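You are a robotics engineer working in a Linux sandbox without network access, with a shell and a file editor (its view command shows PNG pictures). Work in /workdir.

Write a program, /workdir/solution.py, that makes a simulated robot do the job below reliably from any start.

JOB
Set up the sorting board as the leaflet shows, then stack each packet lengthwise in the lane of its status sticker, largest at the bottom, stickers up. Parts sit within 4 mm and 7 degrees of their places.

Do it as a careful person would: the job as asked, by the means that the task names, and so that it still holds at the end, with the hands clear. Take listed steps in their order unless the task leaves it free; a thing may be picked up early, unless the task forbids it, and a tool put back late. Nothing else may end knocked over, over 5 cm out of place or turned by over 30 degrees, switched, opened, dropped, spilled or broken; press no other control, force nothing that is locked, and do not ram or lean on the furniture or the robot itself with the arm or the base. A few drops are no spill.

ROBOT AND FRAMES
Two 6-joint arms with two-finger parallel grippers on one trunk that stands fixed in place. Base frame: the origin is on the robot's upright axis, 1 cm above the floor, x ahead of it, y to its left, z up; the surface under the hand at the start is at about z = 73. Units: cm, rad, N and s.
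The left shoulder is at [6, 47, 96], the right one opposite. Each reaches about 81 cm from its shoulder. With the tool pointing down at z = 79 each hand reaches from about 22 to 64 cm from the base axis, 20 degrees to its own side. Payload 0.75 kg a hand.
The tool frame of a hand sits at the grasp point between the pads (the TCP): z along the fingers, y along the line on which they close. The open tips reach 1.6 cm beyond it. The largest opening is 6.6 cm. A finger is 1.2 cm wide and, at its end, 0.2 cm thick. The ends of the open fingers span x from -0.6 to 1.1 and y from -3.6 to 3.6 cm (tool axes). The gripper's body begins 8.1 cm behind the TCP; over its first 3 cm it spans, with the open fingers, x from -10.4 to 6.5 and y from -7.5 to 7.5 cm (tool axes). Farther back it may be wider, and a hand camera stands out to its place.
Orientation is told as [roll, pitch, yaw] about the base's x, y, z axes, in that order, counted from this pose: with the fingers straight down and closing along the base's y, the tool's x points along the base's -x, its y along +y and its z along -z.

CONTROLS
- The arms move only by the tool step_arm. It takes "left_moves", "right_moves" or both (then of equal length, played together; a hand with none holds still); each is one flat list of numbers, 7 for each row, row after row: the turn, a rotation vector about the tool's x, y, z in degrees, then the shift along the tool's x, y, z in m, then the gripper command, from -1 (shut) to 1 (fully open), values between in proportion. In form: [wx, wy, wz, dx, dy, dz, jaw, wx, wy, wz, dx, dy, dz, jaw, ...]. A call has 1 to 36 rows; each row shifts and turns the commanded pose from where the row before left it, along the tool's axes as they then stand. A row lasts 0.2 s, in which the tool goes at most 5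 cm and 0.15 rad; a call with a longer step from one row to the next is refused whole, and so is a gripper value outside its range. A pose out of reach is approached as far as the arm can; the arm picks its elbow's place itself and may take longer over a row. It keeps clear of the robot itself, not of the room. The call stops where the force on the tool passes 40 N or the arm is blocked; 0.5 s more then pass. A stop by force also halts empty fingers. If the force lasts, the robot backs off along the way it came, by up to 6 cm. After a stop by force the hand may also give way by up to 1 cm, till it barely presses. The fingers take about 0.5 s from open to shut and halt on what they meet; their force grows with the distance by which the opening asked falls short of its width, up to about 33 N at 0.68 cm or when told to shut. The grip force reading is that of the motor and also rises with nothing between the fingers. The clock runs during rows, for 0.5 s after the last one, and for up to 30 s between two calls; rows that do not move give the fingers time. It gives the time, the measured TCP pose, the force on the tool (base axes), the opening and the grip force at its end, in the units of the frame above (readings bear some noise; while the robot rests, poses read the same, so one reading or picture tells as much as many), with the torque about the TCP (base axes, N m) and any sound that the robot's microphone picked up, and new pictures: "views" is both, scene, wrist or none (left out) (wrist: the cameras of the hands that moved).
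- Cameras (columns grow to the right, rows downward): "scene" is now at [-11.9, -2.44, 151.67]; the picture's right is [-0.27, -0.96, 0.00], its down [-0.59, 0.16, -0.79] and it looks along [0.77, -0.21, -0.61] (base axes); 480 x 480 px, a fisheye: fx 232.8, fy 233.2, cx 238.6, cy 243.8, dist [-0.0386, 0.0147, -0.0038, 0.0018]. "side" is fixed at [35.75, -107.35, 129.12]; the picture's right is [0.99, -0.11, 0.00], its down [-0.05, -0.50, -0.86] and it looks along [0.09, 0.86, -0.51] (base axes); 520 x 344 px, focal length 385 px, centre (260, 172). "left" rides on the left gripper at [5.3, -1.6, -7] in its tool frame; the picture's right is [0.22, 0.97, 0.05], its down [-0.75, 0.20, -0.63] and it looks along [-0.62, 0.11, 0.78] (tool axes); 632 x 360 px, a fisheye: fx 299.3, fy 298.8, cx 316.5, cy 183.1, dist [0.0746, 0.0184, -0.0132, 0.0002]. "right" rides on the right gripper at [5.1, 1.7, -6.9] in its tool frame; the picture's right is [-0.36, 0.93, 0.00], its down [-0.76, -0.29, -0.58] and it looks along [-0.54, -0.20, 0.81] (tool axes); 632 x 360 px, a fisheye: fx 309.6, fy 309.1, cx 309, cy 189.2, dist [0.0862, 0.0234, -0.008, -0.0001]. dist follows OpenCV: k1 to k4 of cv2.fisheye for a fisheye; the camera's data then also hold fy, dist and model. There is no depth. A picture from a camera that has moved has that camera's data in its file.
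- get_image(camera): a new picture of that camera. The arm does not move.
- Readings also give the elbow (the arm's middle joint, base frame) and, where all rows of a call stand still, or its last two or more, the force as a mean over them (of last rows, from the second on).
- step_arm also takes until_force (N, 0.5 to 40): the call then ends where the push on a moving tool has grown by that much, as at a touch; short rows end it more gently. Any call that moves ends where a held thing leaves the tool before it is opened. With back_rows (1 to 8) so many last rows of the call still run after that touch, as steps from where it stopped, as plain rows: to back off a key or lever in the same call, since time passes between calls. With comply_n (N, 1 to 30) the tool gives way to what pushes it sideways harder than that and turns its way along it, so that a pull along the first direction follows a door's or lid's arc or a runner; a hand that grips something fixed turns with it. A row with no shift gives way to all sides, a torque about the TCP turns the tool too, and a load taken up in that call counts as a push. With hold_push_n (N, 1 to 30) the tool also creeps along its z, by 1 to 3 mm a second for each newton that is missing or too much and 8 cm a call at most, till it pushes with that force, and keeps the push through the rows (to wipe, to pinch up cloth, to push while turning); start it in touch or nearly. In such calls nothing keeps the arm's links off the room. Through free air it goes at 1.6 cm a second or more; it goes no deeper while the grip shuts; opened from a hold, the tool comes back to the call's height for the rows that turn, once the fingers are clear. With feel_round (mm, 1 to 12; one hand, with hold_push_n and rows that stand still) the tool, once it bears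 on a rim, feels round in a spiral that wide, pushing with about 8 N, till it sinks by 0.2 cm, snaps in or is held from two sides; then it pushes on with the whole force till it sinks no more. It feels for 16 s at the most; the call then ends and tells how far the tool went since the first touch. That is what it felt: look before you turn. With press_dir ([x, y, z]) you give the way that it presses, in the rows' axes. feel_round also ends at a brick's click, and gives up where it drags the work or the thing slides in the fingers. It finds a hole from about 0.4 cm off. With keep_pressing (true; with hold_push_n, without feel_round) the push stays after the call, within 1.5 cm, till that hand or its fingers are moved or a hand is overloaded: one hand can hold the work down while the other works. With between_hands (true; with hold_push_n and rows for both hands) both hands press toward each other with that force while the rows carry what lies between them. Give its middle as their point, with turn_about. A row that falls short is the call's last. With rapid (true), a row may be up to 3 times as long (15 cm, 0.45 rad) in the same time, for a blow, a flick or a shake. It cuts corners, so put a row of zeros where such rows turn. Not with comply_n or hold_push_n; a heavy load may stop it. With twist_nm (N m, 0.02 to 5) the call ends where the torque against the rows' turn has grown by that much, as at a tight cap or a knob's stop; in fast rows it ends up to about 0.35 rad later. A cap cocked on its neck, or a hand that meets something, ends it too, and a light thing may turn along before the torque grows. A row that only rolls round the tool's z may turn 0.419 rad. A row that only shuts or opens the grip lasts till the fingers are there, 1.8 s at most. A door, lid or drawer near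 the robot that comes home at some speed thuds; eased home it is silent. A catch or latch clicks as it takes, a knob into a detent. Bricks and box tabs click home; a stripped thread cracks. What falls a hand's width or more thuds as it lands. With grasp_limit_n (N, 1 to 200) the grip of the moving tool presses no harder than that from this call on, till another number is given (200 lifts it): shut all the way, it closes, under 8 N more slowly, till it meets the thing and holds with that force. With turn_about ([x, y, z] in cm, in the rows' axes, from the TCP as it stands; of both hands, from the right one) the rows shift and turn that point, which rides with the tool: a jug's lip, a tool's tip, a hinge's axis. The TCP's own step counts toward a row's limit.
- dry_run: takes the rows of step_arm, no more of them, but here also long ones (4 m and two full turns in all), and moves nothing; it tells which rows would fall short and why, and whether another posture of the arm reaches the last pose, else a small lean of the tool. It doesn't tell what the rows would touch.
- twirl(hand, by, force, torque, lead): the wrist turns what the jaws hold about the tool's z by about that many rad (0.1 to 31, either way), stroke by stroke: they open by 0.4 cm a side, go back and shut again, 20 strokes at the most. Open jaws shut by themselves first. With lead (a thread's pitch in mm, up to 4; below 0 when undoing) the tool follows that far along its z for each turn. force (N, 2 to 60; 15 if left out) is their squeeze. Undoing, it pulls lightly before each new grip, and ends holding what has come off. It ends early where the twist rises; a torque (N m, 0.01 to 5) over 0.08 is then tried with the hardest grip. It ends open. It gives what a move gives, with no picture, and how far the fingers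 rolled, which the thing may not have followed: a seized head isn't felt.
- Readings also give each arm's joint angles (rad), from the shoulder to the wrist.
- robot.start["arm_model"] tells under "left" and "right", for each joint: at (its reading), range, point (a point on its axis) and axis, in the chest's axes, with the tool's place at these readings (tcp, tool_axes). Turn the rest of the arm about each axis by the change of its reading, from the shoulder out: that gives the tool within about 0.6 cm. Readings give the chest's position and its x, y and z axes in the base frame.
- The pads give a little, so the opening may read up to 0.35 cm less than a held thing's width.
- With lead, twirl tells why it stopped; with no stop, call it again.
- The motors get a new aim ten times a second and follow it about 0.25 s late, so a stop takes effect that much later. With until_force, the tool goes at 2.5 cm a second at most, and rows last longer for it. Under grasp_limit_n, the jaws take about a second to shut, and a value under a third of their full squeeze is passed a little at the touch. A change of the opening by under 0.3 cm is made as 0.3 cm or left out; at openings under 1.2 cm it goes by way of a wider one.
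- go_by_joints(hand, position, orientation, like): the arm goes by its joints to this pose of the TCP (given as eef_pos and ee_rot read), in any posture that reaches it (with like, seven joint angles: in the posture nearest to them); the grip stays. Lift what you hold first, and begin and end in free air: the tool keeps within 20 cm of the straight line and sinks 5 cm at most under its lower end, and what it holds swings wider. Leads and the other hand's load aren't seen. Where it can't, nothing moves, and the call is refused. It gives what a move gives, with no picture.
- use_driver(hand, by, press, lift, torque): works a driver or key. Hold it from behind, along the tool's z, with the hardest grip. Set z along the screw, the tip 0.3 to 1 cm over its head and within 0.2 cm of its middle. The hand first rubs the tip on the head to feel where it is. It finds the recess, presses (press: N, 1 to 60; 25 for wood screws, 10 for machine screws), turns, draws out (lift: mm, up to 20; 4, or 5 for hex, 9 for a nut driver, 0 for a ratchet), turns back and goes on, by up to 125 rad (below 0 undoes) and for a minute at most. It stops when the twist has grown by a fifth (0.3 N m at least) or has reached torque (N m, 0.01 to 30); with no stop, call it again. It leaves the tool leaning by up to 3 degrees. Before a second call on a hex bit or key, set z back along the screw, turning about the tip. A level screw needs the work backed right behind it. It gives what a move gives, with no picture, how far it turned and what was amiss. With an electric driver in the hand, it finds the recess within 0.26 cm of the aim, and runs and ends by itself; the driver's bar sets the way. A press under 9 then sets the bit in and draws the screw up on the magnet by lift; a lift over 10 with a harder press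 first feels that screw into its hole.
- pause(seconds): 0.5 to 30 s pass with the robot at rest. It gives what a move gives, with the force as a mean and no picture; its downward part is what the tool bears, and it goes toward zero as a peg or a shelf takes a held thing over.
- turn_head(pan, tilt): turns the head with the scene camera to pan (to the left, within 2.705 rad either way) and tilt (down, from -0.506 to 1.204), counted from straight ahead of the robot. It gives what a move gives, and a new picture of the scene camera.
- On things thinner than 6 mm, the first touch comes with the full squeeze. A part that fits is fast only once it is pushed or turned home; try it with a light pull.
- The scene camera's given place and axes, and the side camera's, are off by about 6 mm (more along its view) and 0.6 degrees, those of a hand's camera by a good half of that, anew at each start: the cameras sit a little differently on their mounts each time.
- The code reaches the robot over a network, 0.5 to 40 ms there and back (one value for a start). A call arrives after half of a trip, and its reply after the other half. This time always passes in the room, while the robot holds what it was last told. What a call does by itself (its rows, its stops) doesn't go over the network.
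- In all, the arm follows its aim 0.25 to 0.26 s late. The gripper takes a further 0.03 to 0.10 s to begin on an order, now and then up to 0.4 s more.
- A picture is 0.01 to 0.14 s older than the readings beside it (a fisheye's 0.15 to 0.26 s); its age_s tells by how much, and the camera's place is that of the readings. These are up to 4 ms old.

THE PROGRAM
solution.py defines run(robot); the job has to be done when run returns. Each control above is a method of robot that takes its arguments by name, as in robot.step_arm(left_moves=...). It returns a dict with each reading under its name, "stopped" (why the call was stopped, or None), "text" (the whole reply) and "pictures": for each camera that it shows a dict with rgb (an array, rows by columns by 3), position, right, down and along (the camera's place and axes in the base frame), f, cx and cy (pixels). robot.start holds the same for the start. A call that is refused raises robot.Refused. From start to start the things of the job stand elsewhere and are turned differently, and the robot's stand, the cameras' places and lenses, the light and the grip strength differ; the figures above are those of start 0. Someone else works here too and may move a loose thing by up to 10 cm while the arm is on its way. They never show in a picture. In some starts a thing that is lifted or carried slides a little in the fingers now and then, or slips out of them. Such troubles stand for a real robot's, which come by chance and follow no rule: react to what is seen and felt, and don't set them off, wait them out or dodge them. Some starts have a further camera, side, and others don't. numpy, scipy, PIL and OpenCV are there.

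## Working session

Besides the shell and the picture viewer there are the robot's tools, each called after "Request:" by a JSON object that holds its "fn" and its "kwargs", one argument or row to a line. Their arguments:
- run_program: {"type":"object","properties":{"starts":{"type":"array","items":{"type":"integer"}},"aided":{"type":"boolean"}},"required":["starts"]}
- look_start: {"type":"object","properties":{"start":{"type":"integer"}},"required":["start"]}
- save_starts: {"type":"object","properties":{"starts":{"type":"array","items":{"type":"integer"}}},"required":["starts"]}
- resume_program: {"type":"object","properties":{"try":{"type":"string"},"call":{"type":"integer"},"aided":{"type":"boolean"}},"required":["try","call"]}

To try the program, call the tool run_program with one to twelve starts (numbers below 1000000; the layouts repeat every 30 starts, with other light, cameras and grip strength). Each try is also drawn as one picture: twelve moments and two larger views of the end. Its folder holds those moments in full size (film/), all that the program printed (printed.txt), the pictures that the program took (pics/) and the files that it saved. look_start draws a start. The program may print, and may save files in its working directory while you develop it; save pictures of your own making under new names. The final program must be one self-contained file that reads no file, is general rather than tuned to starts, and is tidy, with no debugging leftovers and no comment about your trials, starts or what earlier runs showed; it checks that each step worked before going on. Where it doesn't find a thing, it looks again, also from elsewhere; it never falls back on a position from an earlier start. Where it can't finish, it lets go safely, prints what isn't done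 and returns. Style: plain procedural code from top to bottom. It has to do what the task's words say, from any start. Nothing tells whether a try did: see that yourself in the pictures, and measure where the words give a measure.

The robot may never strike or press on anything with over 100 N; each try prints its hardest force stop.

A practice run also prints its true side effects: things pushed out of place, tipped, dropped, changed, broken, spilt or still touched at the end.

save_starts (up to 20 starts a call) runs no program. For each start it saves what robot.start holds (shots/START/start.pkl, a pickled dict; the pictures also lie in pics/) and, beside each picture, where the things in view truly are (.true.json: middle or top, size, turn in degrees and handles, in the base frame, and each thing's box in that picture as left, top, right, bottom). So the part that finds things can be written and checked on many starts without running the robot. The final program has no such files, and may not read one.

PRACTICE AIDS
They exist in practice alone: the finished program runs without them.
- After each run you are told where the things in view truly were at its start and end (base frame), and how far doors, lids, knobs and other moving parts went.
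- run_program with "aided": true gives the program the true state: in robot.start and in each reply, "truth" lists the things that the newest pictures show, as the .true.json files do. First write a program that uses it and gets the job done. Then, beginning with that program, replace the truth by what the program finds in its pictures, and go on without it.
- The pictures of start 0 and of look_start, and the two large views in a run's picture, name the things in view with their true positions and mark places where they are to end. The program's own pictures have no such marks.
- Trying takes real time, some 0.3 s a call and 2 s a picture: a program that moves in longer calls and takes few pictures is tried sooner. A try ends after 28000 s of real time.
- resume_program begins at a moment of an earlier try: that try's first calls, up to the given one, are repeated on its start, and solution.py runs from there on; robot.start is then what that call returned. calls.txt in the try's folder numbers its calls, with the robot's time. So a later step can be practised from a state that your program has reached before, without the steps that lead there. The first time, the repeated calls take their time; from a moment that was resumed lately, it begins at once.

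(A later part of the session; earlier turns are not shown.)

```bash
cd /workdir && cat src/90_run.py src/72_moves.py; cat dbg7.py; cat dbg5.py; cat dbg0.py; cat build.sh
```

```text
# ---------------------------------------------------------------- the job

MOST_TRIES, EASY_COST = 9, 2.0


def make_move(world, part, move):
    part["tries"] += 1
    if take(world, part, move["take"]):
        carry(world, world["arms"][move["take"]["hand"]], move)
        part["accepted"] = is_near_seat(world, part, 0.21 + 0.025 * part["tries"])
    else:
        look_around(world, middle_of(world, part))


def in_the_way(world, part):
    """The parts that lie on this one or in its seat."""
    above = [other for other in lying_on(world, part, part["T"])
             if middle_of(world, other)[2] > middle_of(world, part)[2] and other["kind"] == "packet"]
    return above + [other for other in lying_on(world, part, world["board"] @ part["seat"])
                    if not is_seated(world, other)]


def move_aside(world, part, blocked):
    """A move that takes a part well away from another one."""
    return plan_move(world, part, False, [(pose(middle_of(world, blocked), blocked["T"][:3, :3]), blocked["size"] + 7)])


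def clearing_move(world, part):
    """A part to take away so that this one can be moved, and the move for that."""
    blockers = in_the_way(world, part)
    if blockers:
        return blockers[0], move_aside(world, blockers[0], part)
    others = [other for other in world["parts"] if other is not part and other["T"] is not None]
    for other in sorted(others, key=lambda other: np.linalg.norm(middle_of(world, other) - middle_of(world, part)))[:5]:
        T, other["T"] = other["T"], None
        helps, other["T"] = plan_move(world, part), T
        other = (in_the_way(world, other) + [other])[0]
        move = helps and move_aside(world, other, part)
        if move:
            return other, move
    return part, None


def next_move(world, waiting):
    """The part to move next, and its move.

    A sign that needs an empty pocket on its way goes first. Otherwise it is the first part that is easy
    to take, else the easiest, else one that makes room.
    """
    options = []
    for part in waiting:
        move = not in_the_way(world, part) and plan_move(world, part)
        if not move:
            continue
        if part["kind"] == "sign" and not part["tries"]:
            if not move["last"] and move["cost"] < DETOUR_COST:
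                return part, move
        elif move["take"]["cost"] < EASY_COST:
            return part, move
        options.append((part, move))
    if options:
        return min(options, key=lambda option: option[1]["cost"])
    return next((option for option in (clearing_move(world, part) for part in waiting) if option[1]), (None, None))


def work(world):
    """Seats the parts step by step, and looks for any that is lost. Tells whether all are seated."""
    while True:
        waiting = [part for part in world["parts"] if not is_seated(world, part)]
        if not waiting:
            return True
        lost = [part for part in waiting if part["T"] is None and part["tries"] < MOST_TRIES]
        if lost:
            search(world, lost[0])
            lost[0]["tries"] += 3 * (lost[0]["T"] is None)
            continue
        step = min(part["step"] for part in waiting)
        waiting = [part for part in waiting if part["step"] == step and part["tries"] < MOST_TRIES]
        waiting.sort(key=lambda part: (not part["tries"], -abs((world["board"] @ part["seat"])[1, 3])))
        part, move = next_move(world, waiting)
        if not move or part["tries"] >= MOST_TRIES:
            return False
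        make_move(world, part, move)


def inspect(world):
    """Looks the whole board over. Tells whether all parts are seated."""
    look_over(world, apply(world["board"], [(x, y, 5) for x in range(-12, 10, 3) for y in range(-21, 22, 3)]), 6)
    return all(is_seated(world, part) for part in world["parts"])


def run(robot):
    world = make_world(robot)
    if take_stock(world):
        for _ in range(3):
            if not work(world) or inspect(world):
                break
    for arm in world["arms"].values():
        park(world, arm)
    for part in world["parts"]:
        if part["seat"] is None or not is_near_seat(world, part, 0.4, 7 * DEG):
            print("Not done:", part["name"], "is not in its place")
# ---------------------------------------------------------------- planning moves
# A move takes a part with one hold ("take") and leaves it with another ("leave") in a pose "T",
# which lies "depth" deep in a slot or pocket. Where these are holds of different hands, the one
# passes the part to the other in the air.

DEPTHS = {"packet": 0.0, "sign": POCKET_TOP, "divider": RAIL_TOP}


def cheapest(options):
    return min(options, key=lambda option: option["cost"], default=None)


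def free_table(world):
    """Spots on the table that lie well within its edges."""
    x, y, across, along = cv2.boundingRect(world["table"])
    return np.array([(a, b, table_height(world)) for a in range(x, x + across, 3) for b in range(y, y + along, 3)
                     if cv2.pointPolygonTest(world["table"], (a, b), True) > 4])


def list_stops(world, part, avoid):
    """Poses in which a part can wait for another grasp, and their costs: free table, for a sign rather a pocket."""
    boxes, scale = kit_boxes(world, part) + world["racks"] + list(avoid), world["scale"]
    stops = pose(free_table(world)[:, None], turns(Z, np.arange(0, 360, 15) * DEG)).reshape(-1, 4, 4)
    room = clearances(((CORNERS + Z / 2) * (part["size"] * scale + 2 * X))[None], stops, boxes)
    stops, costs = stops[room > 0.8], 2 * np.exp(-room[room > 0.8])
    if part["kind"] != "sign":
        return stops, costs
    pockets = np.array([way for y in LANES
                        for way in ways_round(part, world["board"] @ pose(scale * (POCKET_X * X + y * Y)))])
    empty = clearances(corners(block(-0.5, 0.5, -3, 3, 2.5, 6))[None], pockets, boxes) > 0.2
    return np.r_[stops, pockets[empty]], np.r_[costs + 0.7 * DETOUR_COST, np.zeros(empty.sum())]


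def leg_costs(world, holds, stops, boxes):
    """For each stop and hold: the cost of the hold and of its grasp at that stop (without boxes, by reach alone)."""
    costs = np.full((len(stops), len(holds) + 1), np.inf)
    for i, hold in enumerate(holds):
        arm, tools = world["arms"][hold["hand"]], stops @ hold["grasp"]
        costs[:, i] = hold["cost"] + pose_costs(arm, tools, np.full(len(tools), hold["width"]), boxes)
    return costs


def varied(holds):
    """The cheapest hold for each arm and orientation."""
    kinds = {}
    for hold in sorted(holds, key=lambda hold: hold["cost"]):
        kinds.setdefault((hold["hand"], *hold["grasp"][:3, :3].round(2).ravel()), hold)
    return list(kinds.values())


def relay_move(world, part, takes, leaves, avoid):
    """The best move to a stop from which one of the last holds can take the part, or else nearer to that."""
    (stops, own_costs), takes, leaves = list_stops(world, part, avoid), varied(takes), varied(leaves)
    goal = world["board"] @ part["seat"]
    for boxes, keep in (([], 80), (obstacles(world, part), 1)):
        first = leg_costs(world, takes, stops, boxes)
        farther = DETOUR_COST + np.abs(stops[:, 1, 3] - goal[1, 3]) / 8 - stops[:, :3, 1] @ goal[:3, 1]
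        costs = own_costs + first.min(1) + np.minimum(leg_costs(world, leaves, stops, boxes).min(1), farther)
        best = np.argsort(costs)[:keep]
        if not np.isfinite(costs).any():
            return None
        stops, own_costs = stops[best], own_costs[best]
    take = takes[first[best[0]].argmin()]
    return {"take": take, "leave": {**take, "tool": stops[0] @ take["grasp"], "roll": 0.0}, "T": stops[0],
            "depth": POCKET_TOP * world["scale"] * (stops[0, 2, 3] > table_height(world)), "last": False,
            "cost": costs[best[0]] + REGRASP_COST}


def meeting(world, holds):
    """A pose in the air in which two hands reach their grasps of a part most easily, or None."""
    random, count, boxes = world["random"], 6000, obstacles(world)
    places = random.uniform((28, -12, 18), (50, 12, 36), (count, 3)) + table_height(world) * Z
    poses, costs = pose(places, Rotation.random(count, random).as_matrix()), np.zeros(count)
    for hold, back in itertools.product(holds, (0, 1.5 * HOVER)):
        arm, tools = world["arms"][hold["hand"]], poses @ hold["grasp"] @ pose(-back * Z)
        costs += np.abs(solve(arm["hand"], tools) - [0, 0, 1.4, 0, 1.1, 0]) ** 2 @ [0, 0, 2, 1, 2, 0.2]
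        fine = reachable(arm, tools, 2.5)
        fine[fine] = clearances(gripper_pieces(arm, WIDE), tools[fine], boxes) > 3.5
        poses, costs = poses[fine], costs[fine]
    return poses[costs.argmin()] if len(poses) else None


def room_beside(world, take, hand, grasps, width):
    """The gap between the hand of one hold and another hand that comes in open for each of these grasps."""
    boxes = placed(gripper_boxes(world["arms"][take["hand"]], jaw_gap(take["width"])), take["grasp"], 1)
    pieces = gripper_pieces(world["arms"][hand], jaw_gap(width + 0.6))
    return np.min([clearances(pieces, grasps @ pose(-back * Z), boxes) for back in (0, 3)], 0)


def spread_of(holds, count):
    """Some of the holds, more of the cheap ones."""
    holds = sorted(holds, key=lambda hold: hold["cost"])
    return [holds[i] for i in np.unique((len(holds) * np.linspace(0, 0.95, count) ** 2).astype(int))] if holds else []


def passing_move(world, takes, leaves):
    """The best move that passes the part to one of the last holds of the other hand."""
    options = []
    for take in spread_of(takes, 40):
        others = spread_of([hold for hold in leaves if hold["hand"] != take["hand"]], 150)
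        room = room_beside(world, take, others[0]["hand"], np.array([h["grasp"] for h in others]), others[0]["width"])
        options += [{"take": take, "leave": hold, "depth": 0.0, "last": False,
                     "cost": take["cost"] + hold["cost"] + 3 / gap ** 2 + PASSING_COST}
                    for hold, gap in zip(others, room) if gap > 0.7]
    for option in spread_of(options, 25):
        option["T"] = meeting(world, (option["take"], option["leave"]))
        if option["T"] is not None:
            return option
    return None


def best_move(world, part, grasps, takes, direct=True, avoid=()):
    """The cheapest way toward the part's seat that begins with one of these holds (not direct: to a stop)."""
    if not takes:
        return None
    goals, moves = ways_round(part, world["board"] @ part["seat"]), []
    for goal in goals if direct else []:
        moves += [{"take": takes[key], "leave": leave, "T": goal, "depth": DEPTHS[part["kind"]] * world["scale"],
                   "last": True, "cost": takes[key]["cost"] + leave["cost"]}
                  for key, leave in list_holds(world, part, goal, grasps, False).items() if key in takes]
    least = cheapest(takes.values())["cost"]
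    if not moves or cheapest(moves)["cost"] > least + REGRASP_COST:
        upright = list_grasps(world, part, goals[0])
        leaves = [hold for goal in goals for hold in list_holds(world, part, goal, upright, False).values()]
        moves += filter(None, [relay_move(world, part, takes.values(), leaves, avoid)])
        if not moves or (part["kind"] == "sign" and direct and cheapest(moves)["cost"] > least + PASSING_COST):
            leaves += [{"hand": hand, "grasp": grasp, "width": width, "cost": cost + PASSING_COST}
                       for grasp, width, _, cost in zip(*upright) for hand in HANDS]
            moves += filter(None, [passing_move(world, takes.values(), leaves)])
    return {**cheapest(moves), "direct": direct, "avoid": avoid} if moves else None


def plan_move(world, part, direct=True, avoid=()):
    grasps = list_grasps(world, part, part["T"])
    return best_move(world, part, grasps, list_holds(world, part, part["T"], grasps, True), direct, avoid)


def present_grasp(arm):
    return inverse(arm["grip"])[None], np.array([arm["width"]]), np.full(1, np.inf), np.zeros(1)


def present_hold(arm):
    return {"hand": arm["hand"], "grasp": inverse(arm["grip"]), "width": arm["width"], "cost": 0.0}


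def plan_carry(world, arm, direct, avoid):
    """Like plan_move, for a part that is in the hand."""
    return best_move(world, arm["held"], present_grasp(arm), {(arm["hand"], 0): present_hold(arm)}, direct, avoid)


_work=work
def work(w):
    global GENTLE
    P=w['parts']; seated=is_seated
    globals()['is_seated']=lambda w,p: p['kind']!='sign' or seated(w,p)
    _work(w)
    forces=list(np.random.default_rng(int(w['scale']*1000)).permutation([15,17,19,21,23,25,27,29,31]))
    for p in P[:11]:
        h=p['T'] is not None and cheapest(list_holds(w,p,p['T'],list_grasps(w,p,p['T']),True).values())
        if not h or h['cost']>3 or not forces: continue
        GENTLE=int(forces.pop()); a=w['arms'][h['hand']]
        globals()['lift']=lambda w,a,h,gap:(print(p['name'],GENTLE,w['reading'][a['hand']+'_grasp_force'],end='; '),let_go(w,a,gap,p['T']))
        take(w,p,h)
    raise _Stop('end')

_W={}; _V=[]; _F=open('fits.pkl','wb')
def _t(): return '%6.1f #%d'%(_W['w']['reading']['t'],_W['robot'].n)
def _d(a):
    if isinstance(a,dict) and 'name' in a: return a['name']
    if isinstance(a,dict) and 'offsets' in a: return a['hand']
    if isinstance(a,dict) and 'take' in a: return 'move(%s -> %s at %s yaw %.0f last %s c%.1f)'%(_d(a['take']),_d(a['leave']),a['T'][:3,3].round(1),heading(a['T'])/DEG,a['last'],a['cost'])
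    if isinstance(a,dict) and 'grasp' in a: g=a['grasp']; return '%s[l%.0f tip%s r%.0f c%.1f]'%(a['hand'][0],np.arcsin(np.clip(g[1,2],-1,1))/DEG,apply(g,TIP).round(1),a.get('roll',0)/DEG,a['cost'])
    if a is None or isinstance(a,(bool,np.bool_,int,str)): return str(a)
    if isinstance(a,float): return '%.2f'%a
    if isinstance(a,np.ndarray) and a.shape==(3,): return str(a.round(1))
    return ''
def _wrap(name,pre=False,extra=None):
    f=globals().get(name)
    if f is None: return
    def g(*a,**k):
        if pre: say(_t(),'>',name,*filter(None,map(_d,a[1:])))
        n=_W['robot'].n; r=f(*a,**k)
        say(_t(),' ',name,*([] if pre else filter(None,map(_d,a[1:]))),'=',_d(r),extra(a,r,_W['robot'].n-n) if extra else '')
        if (name=='lower' and not r) or name=='look_around':
            _W['bad']=_W.get('bad',0)+1
            if _W['bad']>_BAD: raise _Stop('trouble')
        return r
    globals()[name]=g
class _Robot:
    def __init__(s,r): s.r=r; s.n=0; s.p=0; s.start=r.start; s.Refused=r.Refused
    def __getattr__(s,k):
        def f(**kw):
            s.n+=1
            if time.time()-_T0>_LIMIT: raise _Stop('time')
            try: r=getattr(s.r,k)(**kw)
            except s.Refused as e: say('REFUSED',k,e); raise
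            if r.get('stopped'): say(_t(),'STOPPED',r['stopped'])
            for l in r.get('text','').split('\n'):
                if 'sound' in l.lower() or 'heard' in l.lower(): say(_t(),'SOUND',l)
            return r
        return f
def _pack(views): return [{**v,'rgb':cv2.imencode('.jpg',v['rgb'],[1,97,cv2.IMWRITE_JPEG_SAMPLING_FACTOR,cv2.IMWRITE_JPEG_SAMPLING_FACTOR_444])[1],'free':cv2.imencode('.png',v['free'])[1],'paint':cv2.imencode('.png',v['paint'])[1]} for v in views]
_find_lost=find_lost
def find_lost(w,views,low,high):
    lost=[p for p in w['parts'] if p['T'] is None]
    if lost: pickle.dump({'w':{**w,'robot':None,'reading':None},'views':_pack(views),'low':low,'high':high},open('lost_%d.pkl'%_W['robot'].n,'wb'))
    _find_lost(w,views,low,high)
    for p in lost: say(_t(),'FOUND' if p['T'] is not None else 'LOST',p['name'],*([] if p['T'] is None else [p['T'][:3,3],'up',p['T'][2,:3]]))
_fit_part=fit_part
def fit_part(w,views,part,T,modes):
    r=_fit_part(w,views,part,T,modes)
    if w['table'] is not None:
        n=len(_V); _V.append(0); d=twist_between(T,r['T'])
        say(_t(),'   fit%d'%n,part['name'],'v%d sup %.2f paint %.2f n %d'%(len(views),r['support'],r['paint'],r['count']),'mm',(d[:3]*10).round(1),'deg',(d[3:]/DEG).round(1))
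        pickle.dump({'n':n,'t':w['reading']['t'],'name':part['name'],'T':T,'modes':modes,'fit':r,'scale':w['scale'],'board':w['board'],'poses':[p['T'] for p in w['parts']],
          'views':None if views is _W.get('views') else _pack(views)},_F); _F.flush(); _W['views']=views
    return r
def _err(a,r,n):
    d=twist_between(np.reshape(a[2],(-1,4,4))[-1],tool(a[0],a[1])); return 'calls %d mm %s deg %.1f F %s'%(n,(d[:3]*10).round(1),np.linalg.norm(d[3:])/DEG,np.round(a[0]['reading'][a[1]['hand']+'_wrist_force']))
def _seat(w,p):
    if p['T'] is None or p['seat'] is None: return 'unknown'
    m=pose(p['size'][2]/2*Z); d=(inverse(w['board'])@p['T']@m-p['seat']@m)[:3,3]; return 'seat mm %s deg %.1f'%((d*10).round(1),min(np.linalg.norm(twist_between(x,p['T'])[3:]) for x in ways_round(p,w['board']@p['seat']))/DEG)
for _n in ('take','carry','lower','look_around','search','put_down','clearing_move','inspect','hand_over','deliver'): _wrap(_n,True)
for _n in ('plan_carry','go_to_see','let_go','pinch'): _wrap(_n)
_wrap('confirm',extra=lambda a,r,n:_seat(a[0],a[2]))
_wrap('settle',extra=_err); _wrap('glide',extra=_err)
_wrap('set_jaws',extra=lambda a,r,n:'open %.2f N %.1f'%(opening(a[0],a[1]),a[0]['reading'][a[1]['hand']+'_grasp_force']))
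_plan_move=plan_move
def plan_move(w,*a):
    checkpoint(w); r=_plan_move(w,*a); say('\n'+_t(),'PLAN',*map(_d,a),_d(r)); return r
_make_world=make_world; _take_stock=take_stock; _run=run
def make_world(robot):
    w=restore(robot); _W['resumed']=bool(w); f=_make_world(robot) if not w else w
    if w:
        for p,q in zip(w['parts'],make_parts()): p.update({k:v for k,v in q.items() if k not in p or k in('edges','skin','boxes','opaque','rests')})
        if 'patch' in globals(): patch(w)
    _W['w']=f; return f
def take_stock(w):
    if _W['resumed']: return True
    r=_take_stock(w); say(_t(),'stock',r,'k %.3f'%w['scale'],w['board'][:3,3],'%.1f'%(heading(w['board'])/DEG),w['order'],'missing',[p['name'] for p in w['parts'] if p['T'] is None]); return r
def run(robot):
    _W['robot']=_Robot(robot); t0=time.time()
    try: _run(_W['robot'])
    except _Stop as e: say('ABORT',e); print('ABORT',e)
    except Exception:
        import traceback; say(traceback.format_exc()); raise
    w=_W['w']; checkpoint(w)
    for p in w['parts']:
        if p['tries']: say('END',p['name'],p['tries'],_seat(w,p))
    say('END',_t(),'real %.0f cpu %.0f'%(time.time()-t0,time.process_time()))

class _Stop(Exception): pass
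_T0=time.time(); _LIMIT=3200; _BAD=6
_follow=follow; _G=open('follow.pkl','wb')
def follow(w,a,path,free=True):
    b=dict(hand=a['hand'],q0=joints(w,a)-a['offsets'],aim0=solve(a['hand'],a['aim']),miss=a['miss'].copy(),path=np.array(path)-a['offsets'],free=free,held=_d(a['held']),known=a['aim_known'])
    r=_follow(w,a,path,free); pickle.dump(dict(b,q1=joints(w,a)-a['offsets'],aim1=solve(a['hand'],a['aim']),ok=r,F=w['reading'][a['hand']+'_wrist_force'],M=w['reading'][a['hand']+'_moment'],n=_W['robot'].n),_G); _G.flush(); return r
import pickle,time,glob,os
_o=open('o.txt','w',buffering=1)
np.set_printoptions(precision=2,suppress=True,linewidth=200)
def say(*a): print(*a,file=_o)
def checkpoint(w):
    r={k:v for k,v in w['reading'].items() if k not in('pictures','truth')}
    pickle.dump({**w,'robot':None,'reading':r},open('ck_%.2f.pkl'%r['t'],'wb'))
def restore(robot):
    t=robot.start['t']
    if t<1: return None
    F=glob.glob('/workdir/runs/*/ck_*.pkl'); f=min(F,key=lambda f:abs(float(f.split('ck_')[1][:-4])-t))
    w=pickle.load(open(f,'rb')); say('restored',f,t,np.subtract(w['reading']['left_eef_pos'],robot.start['left_eef_pos'])); w['robot']=robot; w['reading']=robot.start
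    return w
cd /workdir; cat src/[0-9]*.py $1 > solution.py; python3 -c "import solution"
```

```bash
cd /workdir && cat src/10_geometry.py src/20_edges.py src/25_models.py src/27_parts.py
```

```text
"""Sets up the sorting board (dividers, signs) and stacks the packets in their lanes.

Lengths are in cm, angles in rad, poses are 4 x 4 matrices in the base frame.
"""
import itertools

import cv2
import numpy as np
from scipy.spatial.transform import Rotation

X, Y, Z = np.eye(3)
DEG = np.pi / 180
CORNERS = np.array(list(itertools.product((-0.5, 0.5), repeat=3)))


# ---------------------------------------------------------------- geometry

def turn(vector):
    return cv2.Rodrigues(np.asarray(vector, float))[0]


def turns(axis, angles):
    """Turns about one axis by one or many angles."""
    angles, cross = np.asarray(angles)[..., None, None], np.cross(np.eye(3), axis)
    return np.eye(3) + np.sin(angles) * cross + (1 - np.cos(angles)) * (cross @ cross)


def turn_of(matrix):
    return Rotation.from_matrix(matrix[:3, :3]).as_rotvec()


def pose(place=(0, 0, 0), axes=np.eye(3)):
    """One or many poses."""
    T = np.zeros(np.broadcast_shapes(np.shape(place)[:-1], axes.shape[:-2]) + (4, 4))
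    T[..., :3, :3], T[..., :3, 3], T[..., 3, 3] = axes, place, 1
    return T


def about(point, axes):
    """A turn about a point."""
    return pose(point - axes @ point, axes)


def inverse(T):
    return pose(-T[:3, :3].T @ T[:3, 3], T[:3, :3].T)


def apply(T, points):
    return np.asarray(points, float) @ T[:3, :3].T + T[:3, 3]


def shifted(T, shift):
    return pose(shift) @ T


def twisted(T, twist):
    """T shifted by twist[:3] and turned about its own origin by twist[3:]."""
    return pose(T[:3, 3] + twist[:3], turn(twist[3:6]) @ T[:3, :3])


def twist_between(A, B):
    return np.r_[B[:3, 3] - A[:3, 3], turn_of(B[:3, :3] @ A[:3, :3].T)]


def unit(v):
    return v / (np.linalg.norm(v, axis=-1, keepdims=True) + 1e-12)


def heading(T):
    return np.arctan2(T[1, 0], T[0, 0])


def block(x0, x1, y0, y1, z0, z1):
    """A box as (pose of its middle, size)."""
    low, high = np.array([x0, y0, z0], float), np.array([x1, y1, z1], float)
    return pose((low + high) / 2), np.abs(high - low)


def placed(boxes, T, scale):
    return [(T @ pose(B[:3, 3] * scale, B[:3, :3]), size * scale) for B, size in boxes]


def hidden(eye, points, boxes, margin=-0.02):
    """Which points have one of the boxes between themselves and the eye."""
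    out = np.zeros(len(points), bool)
    for T, size in boxes:
        start = (eye - T[:3, 3]) @ T[:3, :3]
        ray = (points - eye) @ T[:3, :3]
        ray[np.abs(ray) < 1e-9] = 1e-9
        half = np.sign(ray) * (size / 2 + margin)
        enter, leave = ((-half - start) / ray).max(1), ((half - start) / ray).min(1)
        out |= (enter < leave) & (enter < 1) & (leave > 0)
    return out


def corners(box):
    return apply(box[0], CORNERS * box[1])


def gaps(pieces, boxes):
    """Distance (a lower bound; negative in overlap) of each convex piece of 8 corners from each box."""
    frames, half = np.array([b[0] for b in boxes]), np.array([b[1] for b in boxes]) / 2
    local = (pieces[:, None] - frames[:, None, :3, 3]) @ frames[:, :3, :3]
    gap = (np.maximum(local.min(2), -local.max(2)) - half).max(2)
    piece, box = np.nonzero(gap < 2.5)
    near = local[piece, box]
    sides = near[:, [4, 2, 1, 3, 5, 7]] - near[:, [0, 0, 0, 2, 4, 6]]
    axes = np.concatenate([np.cross(sides[:, [0, 0, 0, 1, 1]], sides[:, [1, 2, 3, 2, 4]])]
                          + [np.cross(sides, axis) for axis in (X, Y, Z)], 1)
    axes = unit(axes + 1e-7)
    spans = axes @ near.transpose(0, 2, 1)
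    apart = np.maximum(spans.min(2), -spans.max(2)) - (np.abs(axes) * half[box, None]).sum(2)
    gap[piece, box] = np.maximum(gap[piece, box], apart.max(1))
    return gap


def clearances(pieces, poses, boxes):
    """For each pose, the least gap between the pieces in that pose and the boxes, up to 4 cm."""
    out = np.full(len(poses), 4.0)
    middles = poses[:, None, :3, 3] + pieces.mean(1) @ np.swapaxes(poses[:, :3, :3], 1, 2)
    radii = np.linalg.norm(pieces - pieces.mean(1, keepdims=True), axis=2).max(1)
    for T, size in boxes:
        distance = np.linalg.norm(np.maximum(np.abs(apply(inverse(T), middles)) - size / 2, 0), axis=2) - radii
        which, piece = np.nonzero((distance < out[:, None]) & (out[:, None] > -0.5))
        if len(which):
            moved = pieces[piece] @ np.swapaxes(poses[which, :3, :3], 1, 2) + poses[which, None, :3, 3]
            np.minimum.at(out, which, gaps(moved, [(T, size)])[:, 0])
    return out


# ---------------------------------------------------------------- cameras

def make_view(picture):
    axes = np.array([picture["right"], picture["down"], picture["along"]], float).T
    rgb = np.ascontiguousarray(picture["rgb"], np.uint8)
    return {"T": pose(picture["position"], Rotation.from_matrix(axes).as_matrix()),
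            "focal": np.array([picture["f"], picture.get("fy", picture["f"])], float),
            "centre": np.array([picture["cx"], picture["cy"]], float) - 0.5,
            "lens": np.r_[np.asarray(picture["dist"], float)[::-1], 1.0],
            "rgb": rgb, "free": np.ones(rgb.shape[:2], np.uint8)}


def project(view, points):
    q = (points - view["T"][:3, 3]) @ view["T"][:3, :3]
    radius = np.hypot(q[..., 0], q[..., 1]) + 1e-9
    angle = np.minimum(np.arctan2(radius, q[..., 2]), 1.45)
    stretch = angle * np.polyval(view["lens"], angle ** 2) / radius
    return view["centre"] + view["focal"] * q[..., :2] * stretch[..., None]


def rays(view, pixels):
    q = (np.asarray(pixels, float) - view["centre"]) / view["focal"]
    radius = np.linalg.norm(q, axis=-1, keepdims=True) + 1e-9
    angle = radius
    for _ in range(8):
        angle = radius / np.polyval(view["lens"], angle ** 2)
    return np.concatenate([q / radius * np.sin(angle), np.cos(angle)], -1) @ view["T"][:3, :3].T


def on_level(view, pixels, height):
    ray, eye = rays(view, pixels), view["T"][:3, 3]
    return eye + ray * ((height - eye[2]) / np.minimum(ray[..., 2:], -0.02))


def sample(image, pixels, how=cv2.INTER_LINEAR):
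    flat = np.asarray(pixels, np.float32).reshape(-1, 2)
    grid = np.resize(flat, (len(flat) // 512 + 1, 512, 2))
    values = cv2.remap(image, grid, None, how).astype(np.float32)
    return values.reshape((-1,) + image.shape[2:])[:len(flat)].reshape(pixels.shape[:-1] + image.shape[2:])


def in_sight(view, pixels, border=3):
    rows, columns = view["free"].shape
    inside = (pixels >= border).all(-1) & (pixels < np.array([columns, rows]) - border - 1).all(-1)
    return inside & (sample(view["free"], pixels, cv2.INTER_NEAREST) > 0)


# ---------------------------------------------------------------- fitting edge models to pictures
# An edge model has one row for each sample: place (3), direction of the edge (3) and the
# direction toward its brighter side (3; zeros where that is not known).

def line(a, b, brighter=(0, 0, 0), step=0.35):
    a, b = np.array(a, float), np.array(b, float)
    count = max(1, round(np.linalg.norm(b - a) / step))
    share = (np.arange(count)[:, None] + 0.5) / count
    return np.c_[a + share * (b - a), np.tile(np.r_[unit(b - a), brighter], (count, 1))]


def slopes(view, blur):
    """Colour gradients of a picture relative to its local brightness: [d/du rgb], [d/dv rgb]."""
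    soft = cv2.GaussianBlur(view["rgb"].astype(np.float32), (0, 0), blur)
    level = cv2.GaussianBlur(cv2.transform(soft, np.full((1, 3), 1 / 3)), (0, 0), 1.7 * blur + 1)[..., None] + 25
    gain = np.float32(np.hypot(blur, 1.0) / 8) / level
    return cv2.Sobel(soft, -1, 1, 0) * gain, cv2.Sobel(soft, -1, 0, 1) * gain


def strength(gradient, polarity):
    """How much colour gradients across an edge look like that edge."""
    return np.where(polarity == 0, np.sqrt((gradient ** 2).mean(-1)), gradient.mean(-1) * polarity)


def edges_in_view(view, edges, T, scale, own, others):
    """The visible samples: indices, places, pixels, normals in the picture and polarities."""
    points, eye = apply(T, edges[:, :3] * scale), view["T"][:3, 3]
    index = np.flatnonzero(in_sight(view, project(view, points)))
    index = index[~hidden(eye, points[index], placed(own, T, scale))]
    index = index[~hidden(eye, points[index], others, 0.15)]
    points = points[index]
    pixels = project(view, points)
    along = unit(project(view, points + 0.02 * edges[index, 3:6] @ T[:3, :3].T) - pixels)
    normal = along[:, ::-1] * [1, -1]
    toward = project(view, points + 0.02 * edges[index, 6:9] @ T[:3, :3].T) - pixels
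    return index, points, pixels, normal, np.sign(np.round((toward * normal).sum(1), 6))


def flow(view, points, origin, modes):
    """Pixel motion of points for each mode (shift, turn about the origin, growth)."""
    arm = (points - origin)[:, None]
    motion = modes[:, :3] + np.cross(modes[:, 3:6], arm) + modes[:, 6:] * arm
    return (project(view, points[:, None] + 0.001 * motion) - project(view, points)[:, None]) / 0.001


def edge_candidates(view, pixels, normal, polarity, reach):
    """Offsets along the normals, and strengths, of the edges near each sample."""
    steps = np.arange(-reach - 2.0, reach + 2.1)
    path = pixels[:, None] + steps[:, None] * normal[:, None]
    side = (normal[:, ::-1] * [1, -1])[:, None]
    profile = sum(sample(view["rgb"], path + s * side) for s in (-1.3, 0, 1.3)) / 3
    free = in_sight(view, path, 1)
    slope = strength((profile[:, 2:] - profile[:, :-2]) / 2, polarity[:, None])
    before, peak, after = slope[:, :-2], slope[:, 1:-1], slope[:, 2:]
    level = (profile[:, 4:] + profile[:, :-4]).mean(2) / 2 + 25
    power = np.where((peak > before) & (peak >= after) & (peak > 0) & free[:, 4:] & free[:, :-4], peak / level, 0)
    offset = steps[2:-2] + np.clip(0.5 * (after - before) / np.maximum(2 * peak - before - after, 1e-6), -1, 1)
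    return offset, power


def distinct_best(score, places, apart, count):
    """Indices of the best places that lie that far apart."""
    best, left = [], np.argsort(-score)[:2000]
    while len(best) < count and len(left):
        best.append(left[0])
        left = left[np.linalg.norm(places[left] - places[left[0]], axis=1) > apart]
    return best


def search_edges(views, edges, T, scale, modes, own, others):
    """The mixes of modes that lay the model best on the pictures' edges, by a narrowing search."""
    random = np.random.default_rng(0)
    seen = []
    for view in views:
        _, points, pixels, normal, polarity = edges_in_view(view, edges, T, scale, own, others)
        some = random.permutation(len(points))[:220]
        if len(some) >= 8:
            seen.append((view, pixels[some], normal[some].astype(np.float32), polarity[some].astype(np.float32),
                         flow(view, points[some], T[:3, 3], modes)))
    if not seen:
        return []
    motion = np.concatenate([s[4] for s in seen])
    metric = np.einsum("nmk,nlk->ml", motion, motion) / len(motion) + 1e-6 * np.eye(len(modes))
    spread = np.sqrt(np.trace(metric))
    mixes = 1.2 * random.normal(size=(2500 if spread > 12 else 900, len(modes)))
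    for blur in [b for b in (6, 4, 2.5, 1.5) if b < max(spread / 2, 2)] + [0.8]:
        score = np.zeros(len(mixes))
        for view, pixels, normal, polarity, motion in seen:
            where = pixels + np.tensordot(mixes, motion, (1, 1))
            du, dv = (sample(s, where) for s in slopes(view, blur))
            power = strength(du * normal[:, :1] + dv * normal[:, 1:], polarity)
            score += np.where(in_sight(view, where), power / (np.abs(power) + 0.08), 0.15).sum(1)
        score = score / sum(len(s[1]) for s in seen) - 0.002 * (mixes ** 2).sum(1)
        best = mixes[distinct_best(score, mixes @ np.linalg.cholesky(metric), max(0.8 * blur, 2), 20)]
        stride = np.linalg.cholesky(np.linalg.inv(metric / (0.6 * blur) ** 2 + 6 * np.eye(len(modes))))
        parents = (len(best) * random.random(600) ** 2).astype(int)
        mixes = np.r_[best, best[parents] + random.normal(size=(len(parents), len(modes))) @ stride.T]
    return best[:3]


def refine_edges(views, edges, T, scale, modes, own, others, mix):
    """Draws the model from a mix of modes onto the nearest edges. "support" is the share that it meets."""
    fit = {"T": T, "scale": scale, "support": 0.0, "count": 0, "information": np.zeros((7, 7)), "mix": mix}
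    for reach, widths in ((6, (2.5, 2, 1.5)), (4, (1.5, 1.2, 1.0)), (3, (0.9, 0.8))):
        now, size = twisted(T, mix @ modes), scale * (1 + mix @ modes[:, 6])
        parts = []
        for view in views:
            _, points, pixels, normal, polarity = edges_in_view(view, edges, now, size, own, others)
            if len(points):
                motion = np.einsum("nmk,nk->nm", flow(view, points, now[:3, 3], np.eye(7)), normal)
                parts.append((motion,) + edge_candidates(view, pixels, normal, polarity, reach))
        if sum(len(p[0]) for p in parts) < 8:
            return fit
        motion, offset, power = (np.concatenate(p) for p in zip(*parts))
        rate, trust, base = motion @ modes.T, power ** 2 / (power ** 2 + 0.04 ** 2), mix
        rows = np.arange(len(rate))
        for width in widths:
            miss = offset - (rate @ (mix - base))[:, None]
            weight = trust * np.exp(-0.5 * (miss / width) ** 2)
            pick = (weight * (power + 0.05) ** 0.5).argmax(1)
            miss, weight = miss[rows, pick], weight[rows, pick]
            mix = mix + np.linalg.solve((rate.T * weight) @ rate + np.eye(len(mix)), (rate.T * weight) @ miss - mix)
    return {"T": twisted(T, mix @ modes), "scale": scale * (1 + mix @ modes[:, 6]), "support": weight.mean(),
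            "count": len(weight), "information": (motion.T * weight) @ motion, "mix": mix}


def fit_edges(views, edges, T, scale, modes, own=(), others=()):
    """Fits a model that may move by a mix of modes (each row is one standard deviation)."""
    model = views, edges, T, scale, np.pad(modes, ((0, 0), (0, 7 - modes.shape[1]))), own, others
    fits = [refine_edges(*model, mix) for mix in (np.zeros(len(modes)), *search_edges(*model))]
    return max(fits, key=lambda fit: fit["support"] - 0.002 * fit["mix"] @ fit["mix"])


def modes_about(pivot, origin, twists):
    """Twists about a pivot, told as twists about another origin."""
    return np.c_[twists[:, :3] + np.cross(twists[:, 3:6], origin - pivot), twists[:, 3:]]


# ---------------------------------------------------------------- the kit
# All sizes are those of a kit of scale 1. The board's frame lies in the middle of its floor,
# x along the lanes and away from the signs, y to the left.

LANES = (15.0, 5.0, -5.0, -15.0)
SLOTS = (10.0, 0.0, -10.0, -20.0)
PLATE, RAIL_TOP, POCKET_X, POCKET_TOP = 0.85, 1.95, -9.87, 1.37
# The pockets for the signs, the two rails, the wall and the plate.
BOARD_BOXES = ([block(-10.5, -9.2, y - 3.58, y + 3.58, 0, POCKET_TOP) for y in LANES]
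               + [block(8 * s, 9.2 * s, -21.5, 21.5, 0, RAIL_TOP) for s in (1, -1)]
               + [block(-8, 8, 20.02, 20.6, 0, 4.1), block(-10.65, 9.2, -21.5, 21.5, -PLATE, 0)])
# Outlines of the lane numbers: the lane's y, then x and y of each corner in 0.01 cm.
NUMERALS = (
    (15, [169, 23, 126, 90, 108, 105, 74, 101, 112, 34, 105, 23, -114, 23, -124, 31, -124, 102, -133, 109, -164,
          108, -170, 101, -169, -115, -159, -123, -135, -123, -125, -116, -124, -54, -109, -43, 165, -41, 171,
          -21]),
    (5, [159, 70, 144, 90, 121, 106, 92, 116, 81, 112, 79, 57, 117, 31, 125, -5, 119, -25, 105, -39, 70, -45, 48,
          -38, 27, -23, -33, 46, -91, 101, -130, 121, -167, 120, -173, 111, -170, -111, -162, -116, -133, -116,
          -121, -110, -121, 29, -115, 39, -96, 32, -21, -55, 29, -98, 70, -110, 92, -110, 126, -100, 155, -74, 172,
          -28, 174, 20]),
    (-5, [172, 27, 162, 64, 148, 88, 124, 108, 91, 117, 84, 110, 81, 64, 116, 36, 124, 16, 124, -9, 110, -31, 81,
          -43, 52, -36, 32, -11, 26, 35, -14, 39, -21, 32, -24, -8, -36, -35, -62, -50, -93, -48, -112, -33, -123,
          -6, -118, 32, -75, 70, -79, 117, -93, 124, -131, 106, -158, 76, -171, 34, -171, -28, -165, -54, -149, -84,
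          -128, -103, -105, -112, -62, -115, -35, -105, -16, -88, 5, -50, 46, -98, 71, -106, 100, -106, 131, -95,
          158, -68, 172, -21]),
    (-15, [97, -24, -46, -24, -54, -10, -51, 67, -46, 72, -30, 67, 85, -8]),
    (-15, [171, -21, 162, -8, -40, 125, -56, 131, -90, 131, -99, 125, -99, -18, -111, -26, -165, -28, -170, -34,
          -170, -79, -160, -88, -108, -89, -99, -99, -96, -130, -60, -134, -53, -126, -53, -98, -41, -88, 165, -86,
          171, -78]),
)


def board_edges():
    edges = []
    for lane, outline in NUMERALS:
        points = np.pad(np.reshape(outline, (-1, 2)) / 100, ((0, 0), (0, 1))) + lane * Y
        edges += [line(a, b, np.cross(b - a, Z)) for a, b in zip(points, np.roll(points, -1, 0))]
    for s in (1, -1):
        inner, outer = 7.99 * s, 9.195 * s
        for y in SLOTS:
            edges += [line((inner, y + 0.7, 0), (inner, y + 9.3, 0), (-s, 0, -1), 0.45)]
            edges += [line((x, y + 0.7, RAIL_TOP), (x, y + 9.3, RAIL_TOP), step=0.45) for x in (inner, outer)]
            edges += [line((8.15 * s, y + 0.39 * e, RAIL_TOP), (8.85 * s, y + 0.39 * e, RAIL_TOP), e * Y, 0.2)
                      for e in (1, -1)]
        for y in (21.49, -21.49):
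            edges += [line((inner, y, RAIL_TOP), (outer, y, RAIL_TOP))]
            edges += [line((x, y, 0.2), (x, y, 1.8)) for x in (inner, outer)]
        edges += [line((inner, y, 2.2), (inner, y, 3.9)) for y in (20.02, 20.6)]
    edges += [line((-7, 20.02, 0), (7, 20.02, 0), (0, -1, -1), 0.45), line((-7, -21.42, 0), (7, -21.42, 0), step=0.6)]
    edges += [line((-7.5, y, 4.1), (7.5, y, 4.1), step=0.6) for y in (20.02, 20.6)]
    edges += [line((-10.65, -21, -0.6), (-10.65, 21, -0.6), (-1, 0, -1), 1.0)]
    edges += [line((-9.2, y - 1, 0), (-9.2, y + 1, 0), (-1, 0, -1)) for y in SLOTS[:3]]
    for y in LANES:
        for x, z, brighter in ((-10.5, 0.02, -X - Z), (-10.5, POCKET_TOP, X + Z), (-9.26, POCKET_TOP, -X)):
            edges += [line((x, y - 3.3, z), (x, y + 3.3, z), brighter, 0.45)]
        for e in (1, -1):
            edges += [line((-10.4, y + 3.58 * e, 0), (-9.4, y + 3.58 * e, 0), (0, e, -1)),
                      line((-10.5, y + 3.58 * e, 0.1), (-10.5, y + 3.58 * e, 1.3))]
    return np.concatenate(edges)


BOARD_EDGES = board_edges()
COLOURS = ("yellow", "blue", "green", "red")
PLAIN, BROWN = 4, 5
# Width, length and height of each packet, and the skew in degrees of its label and of its sticker.
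PACKETS = {"large": {"yellow": (5.5, 13.4, 4.2, 1.0, -2.0), "blue": (5.3, 12.8, 4.6, -0.8, 0.9),
                     "green": (5.6, 12.5, 4.4, -1.7, 3.2), "red": (5.4, 13.1, 4.8, -0.5, -0.4)},
           "medium": {"yellow": (4.9, 10.4, 3.4, 0.9, -1.9), "green": (5.0, 9.5, 3.6, -1.7, 3.0),
                      "red": (4.8, 10.1, 4.0, 1.3, -3.3)},
           "small": {"yellow": (4.3, 7.5, 2.6, 0.7, -0.6), "blue": (4.1, 7.0, 3.0, -1.4, 1.1),
                     "green": (4.4, 6.6, 2.8, -1.2, 0.5), "red": (4.2, 7.2, 3.2, 0.3, -0.6)}}
SIGN_SIZE, DIVIDER_SIZE = (0.5, 6.4, 5.8), (2.4, 17.7, 5.0)
FOOT_LENGTH, FOOT_TOP, SHEET, RACK_PLATE = 15.2, 0.27, 0.3, 0.5
HALF_TURN = pose(axes=turn(np.pi * Z))
FACES_DOWN = [np.eye(3)] + [turn(a * DEG) for a in (90 * Y, -90 * Y, 180 * Y, 90 * X, -90 * X)]


# A part's frame lies in the middle of its underside, with y along its length. Its skin has one
# row for each sample: place (3), outward normal (3), paint, and a weight that is negative for
# samples beside the part, where that paint should not be seen.

def outline(x, y0, y1, z, inside=0):
    """Edges of a level rectangle whose inside is brighter (1), darker (-1) or either (0)."""
    points = np.array([(-x, y0, z), (x, y0, z), (x, y1, z), (-x, y1, z)])
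    return [line(a, b, inside * np.cross(Z, b - a), 0.3) for a, b in zip(points, np.roll(points, -1, 0))]


def box_edges(size):
    x, y, z = np.array(size) * [0.5, 0.5, 1]
    uprights = [line((a, b, 0), (a, b, z), step=0.3) for a in (x, -x) for b in (y, -y)]
    return outline(x, -y, y, 0) + outline(x, -y, y, z) + uprights


def box_skin(size, paint):
    rows, half = [], np.array(size) / 2
    for normal in (X, Y, Z, -X, -Y, -Z):
        span = np.maximum(half - 0.8, 0) * (normal == 0)
        for offset in itertools.product(*(np.linspace(-s, s, int(s / 0.55) + 1) for s in span)):
            place = offset + half * (normal + Z)
            if paint(place, normal) is not None:
                rows.append([*place, *normal, paint(place, normal), 1 if paint(place, normal) < PLAIN else 0.4])
                outward = np.sign(offset) * np.isclose(np.abs(offset), span)
                if outward.any() and paint(place, normal) != PLAIN:
                    rows.append([*(place + 1.4 * outward), *normal, paint(place, normal), -0.8 * rows[-1][-1]])
    return np.array(rows)


def make_part(name, kind, colour, size, shown, edges, skin):
    """A part is a box of some size; its rounded corners show the edges of a box that is a little smaller."""
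    return {"name": name, "kind": kind, "colour": colour, "size": np.array(size), "rests": FACES_DOWN,
            "boxes": [(pose(size[2] / 2 * Z), np.array(size))], "opaque": [(pose(shown[2] / 2 * Z), np.array(shown))],
            "edges": np.concatenate(edges), "skin": skin, "T": None, "lost_at": None, "seat": None, "step": None,
            "tries": 0, "accepted": False}


def make_packet(grade, colour):
    (width, length, height, label_skew, sticker_skew), code = PACKETS[grade][colour], COLOURS.index(colour)
    size, label, sticker = (width, length, height), length / 2 - 0.47, min(length / 2 - 0.47, 3.66)

    def paint(place, normal):
        if normal[2] > 0:
            return code if place[1] < 0.5 + sticker - length / 2 else PLAIN if place[1] > 0 else BROWN
        return BROWN if normal[1] == 0 else code if abs(place[0]) < 1.4 and place[2] < height - 1.6 else None

    def patch(middle, span, skew, inside):
        rows = np.concatenate(outline(width / 2 - 0.375, -span / 2, span / 2, height - 0.1, inside))
        return (rows.reshape(-1, 3) @ turn(skew * DEG * Z).T).reshape(-1, 9) + middle * np.eye(9)[1]

    shown = np.subtract(size, (0.13, 0.15, 0.26))
    edges = box_edges(shown) + [patch((length - label) / 2 - 0.38, label, label_skew, 1),
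                                patch((sticker - length) / 2 + 0.5, sticker, sticker_skew, 0)]
    return make_part(f"{grade} {colour} packet", "packet", colour, size, shown, edges, box_skin(size, paint))


def make_sign(colour):
    skin, shown = box_skin(SIGN_SIZE, lambda place, normal: COLOURS.index(colour)), (0.5, 6.3, 5.7)
    return make_part(f"{colour} sign", "sign", colour, SIGN_SIZE, shown, box_edges(shown), skin)


def make_divider(number):
    x, y, z = np.array(DIVIDER_SIZE) * [0.5, 0.5, 1]
    half, lying = FOOT_LENGTH / 2, np.pi / 2 + np.arctan((x - SHEET / 2) / z)
    edges = (outline(x, -half, half, 0) + outline(x, -half, half, FOOT_TOP) + outline(0.13, 0.5 - y, y - 0.5, z, 1)
             + [line((0, end, 0.3), (0, end, z - 0.5), step=0.3) for end in (y, -y)]
             + [line((face, -half, FOOT_TOP), (face, half, FOOT_TOP), step=0.8) for face in (SHEET / 2, -SHEET / 2)])
    foot = block(-x, x, -half, half, 0, FOOT_TOP)
    part = make_part(f"divider {number}", "divider", None, DIVIDER_SIZE, DIVIDER_SIZE, edges, np.zeros((0, 8)))
    part.update(boxes=[block(-SHEET / 2, SHEET / 2, -y, y, 0, z), foot],
                opaque=[block(-SHEET / 2, SHEET / 2, -half, half, 0, 1.6 * FOOT_TOP), foot],
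                rests=[np.eye(3), turn(lying * Y), turn(-lying * Y)])
    return part


def make_parts():
    return ([make_packet(grade, colour) for grade in PACKETS for colour in PACKETS[grade]]
            + [make_sign(colour) for colour in COLOURS] + [make_divider(i + 1) for i in range(len(SLOTS))])
```

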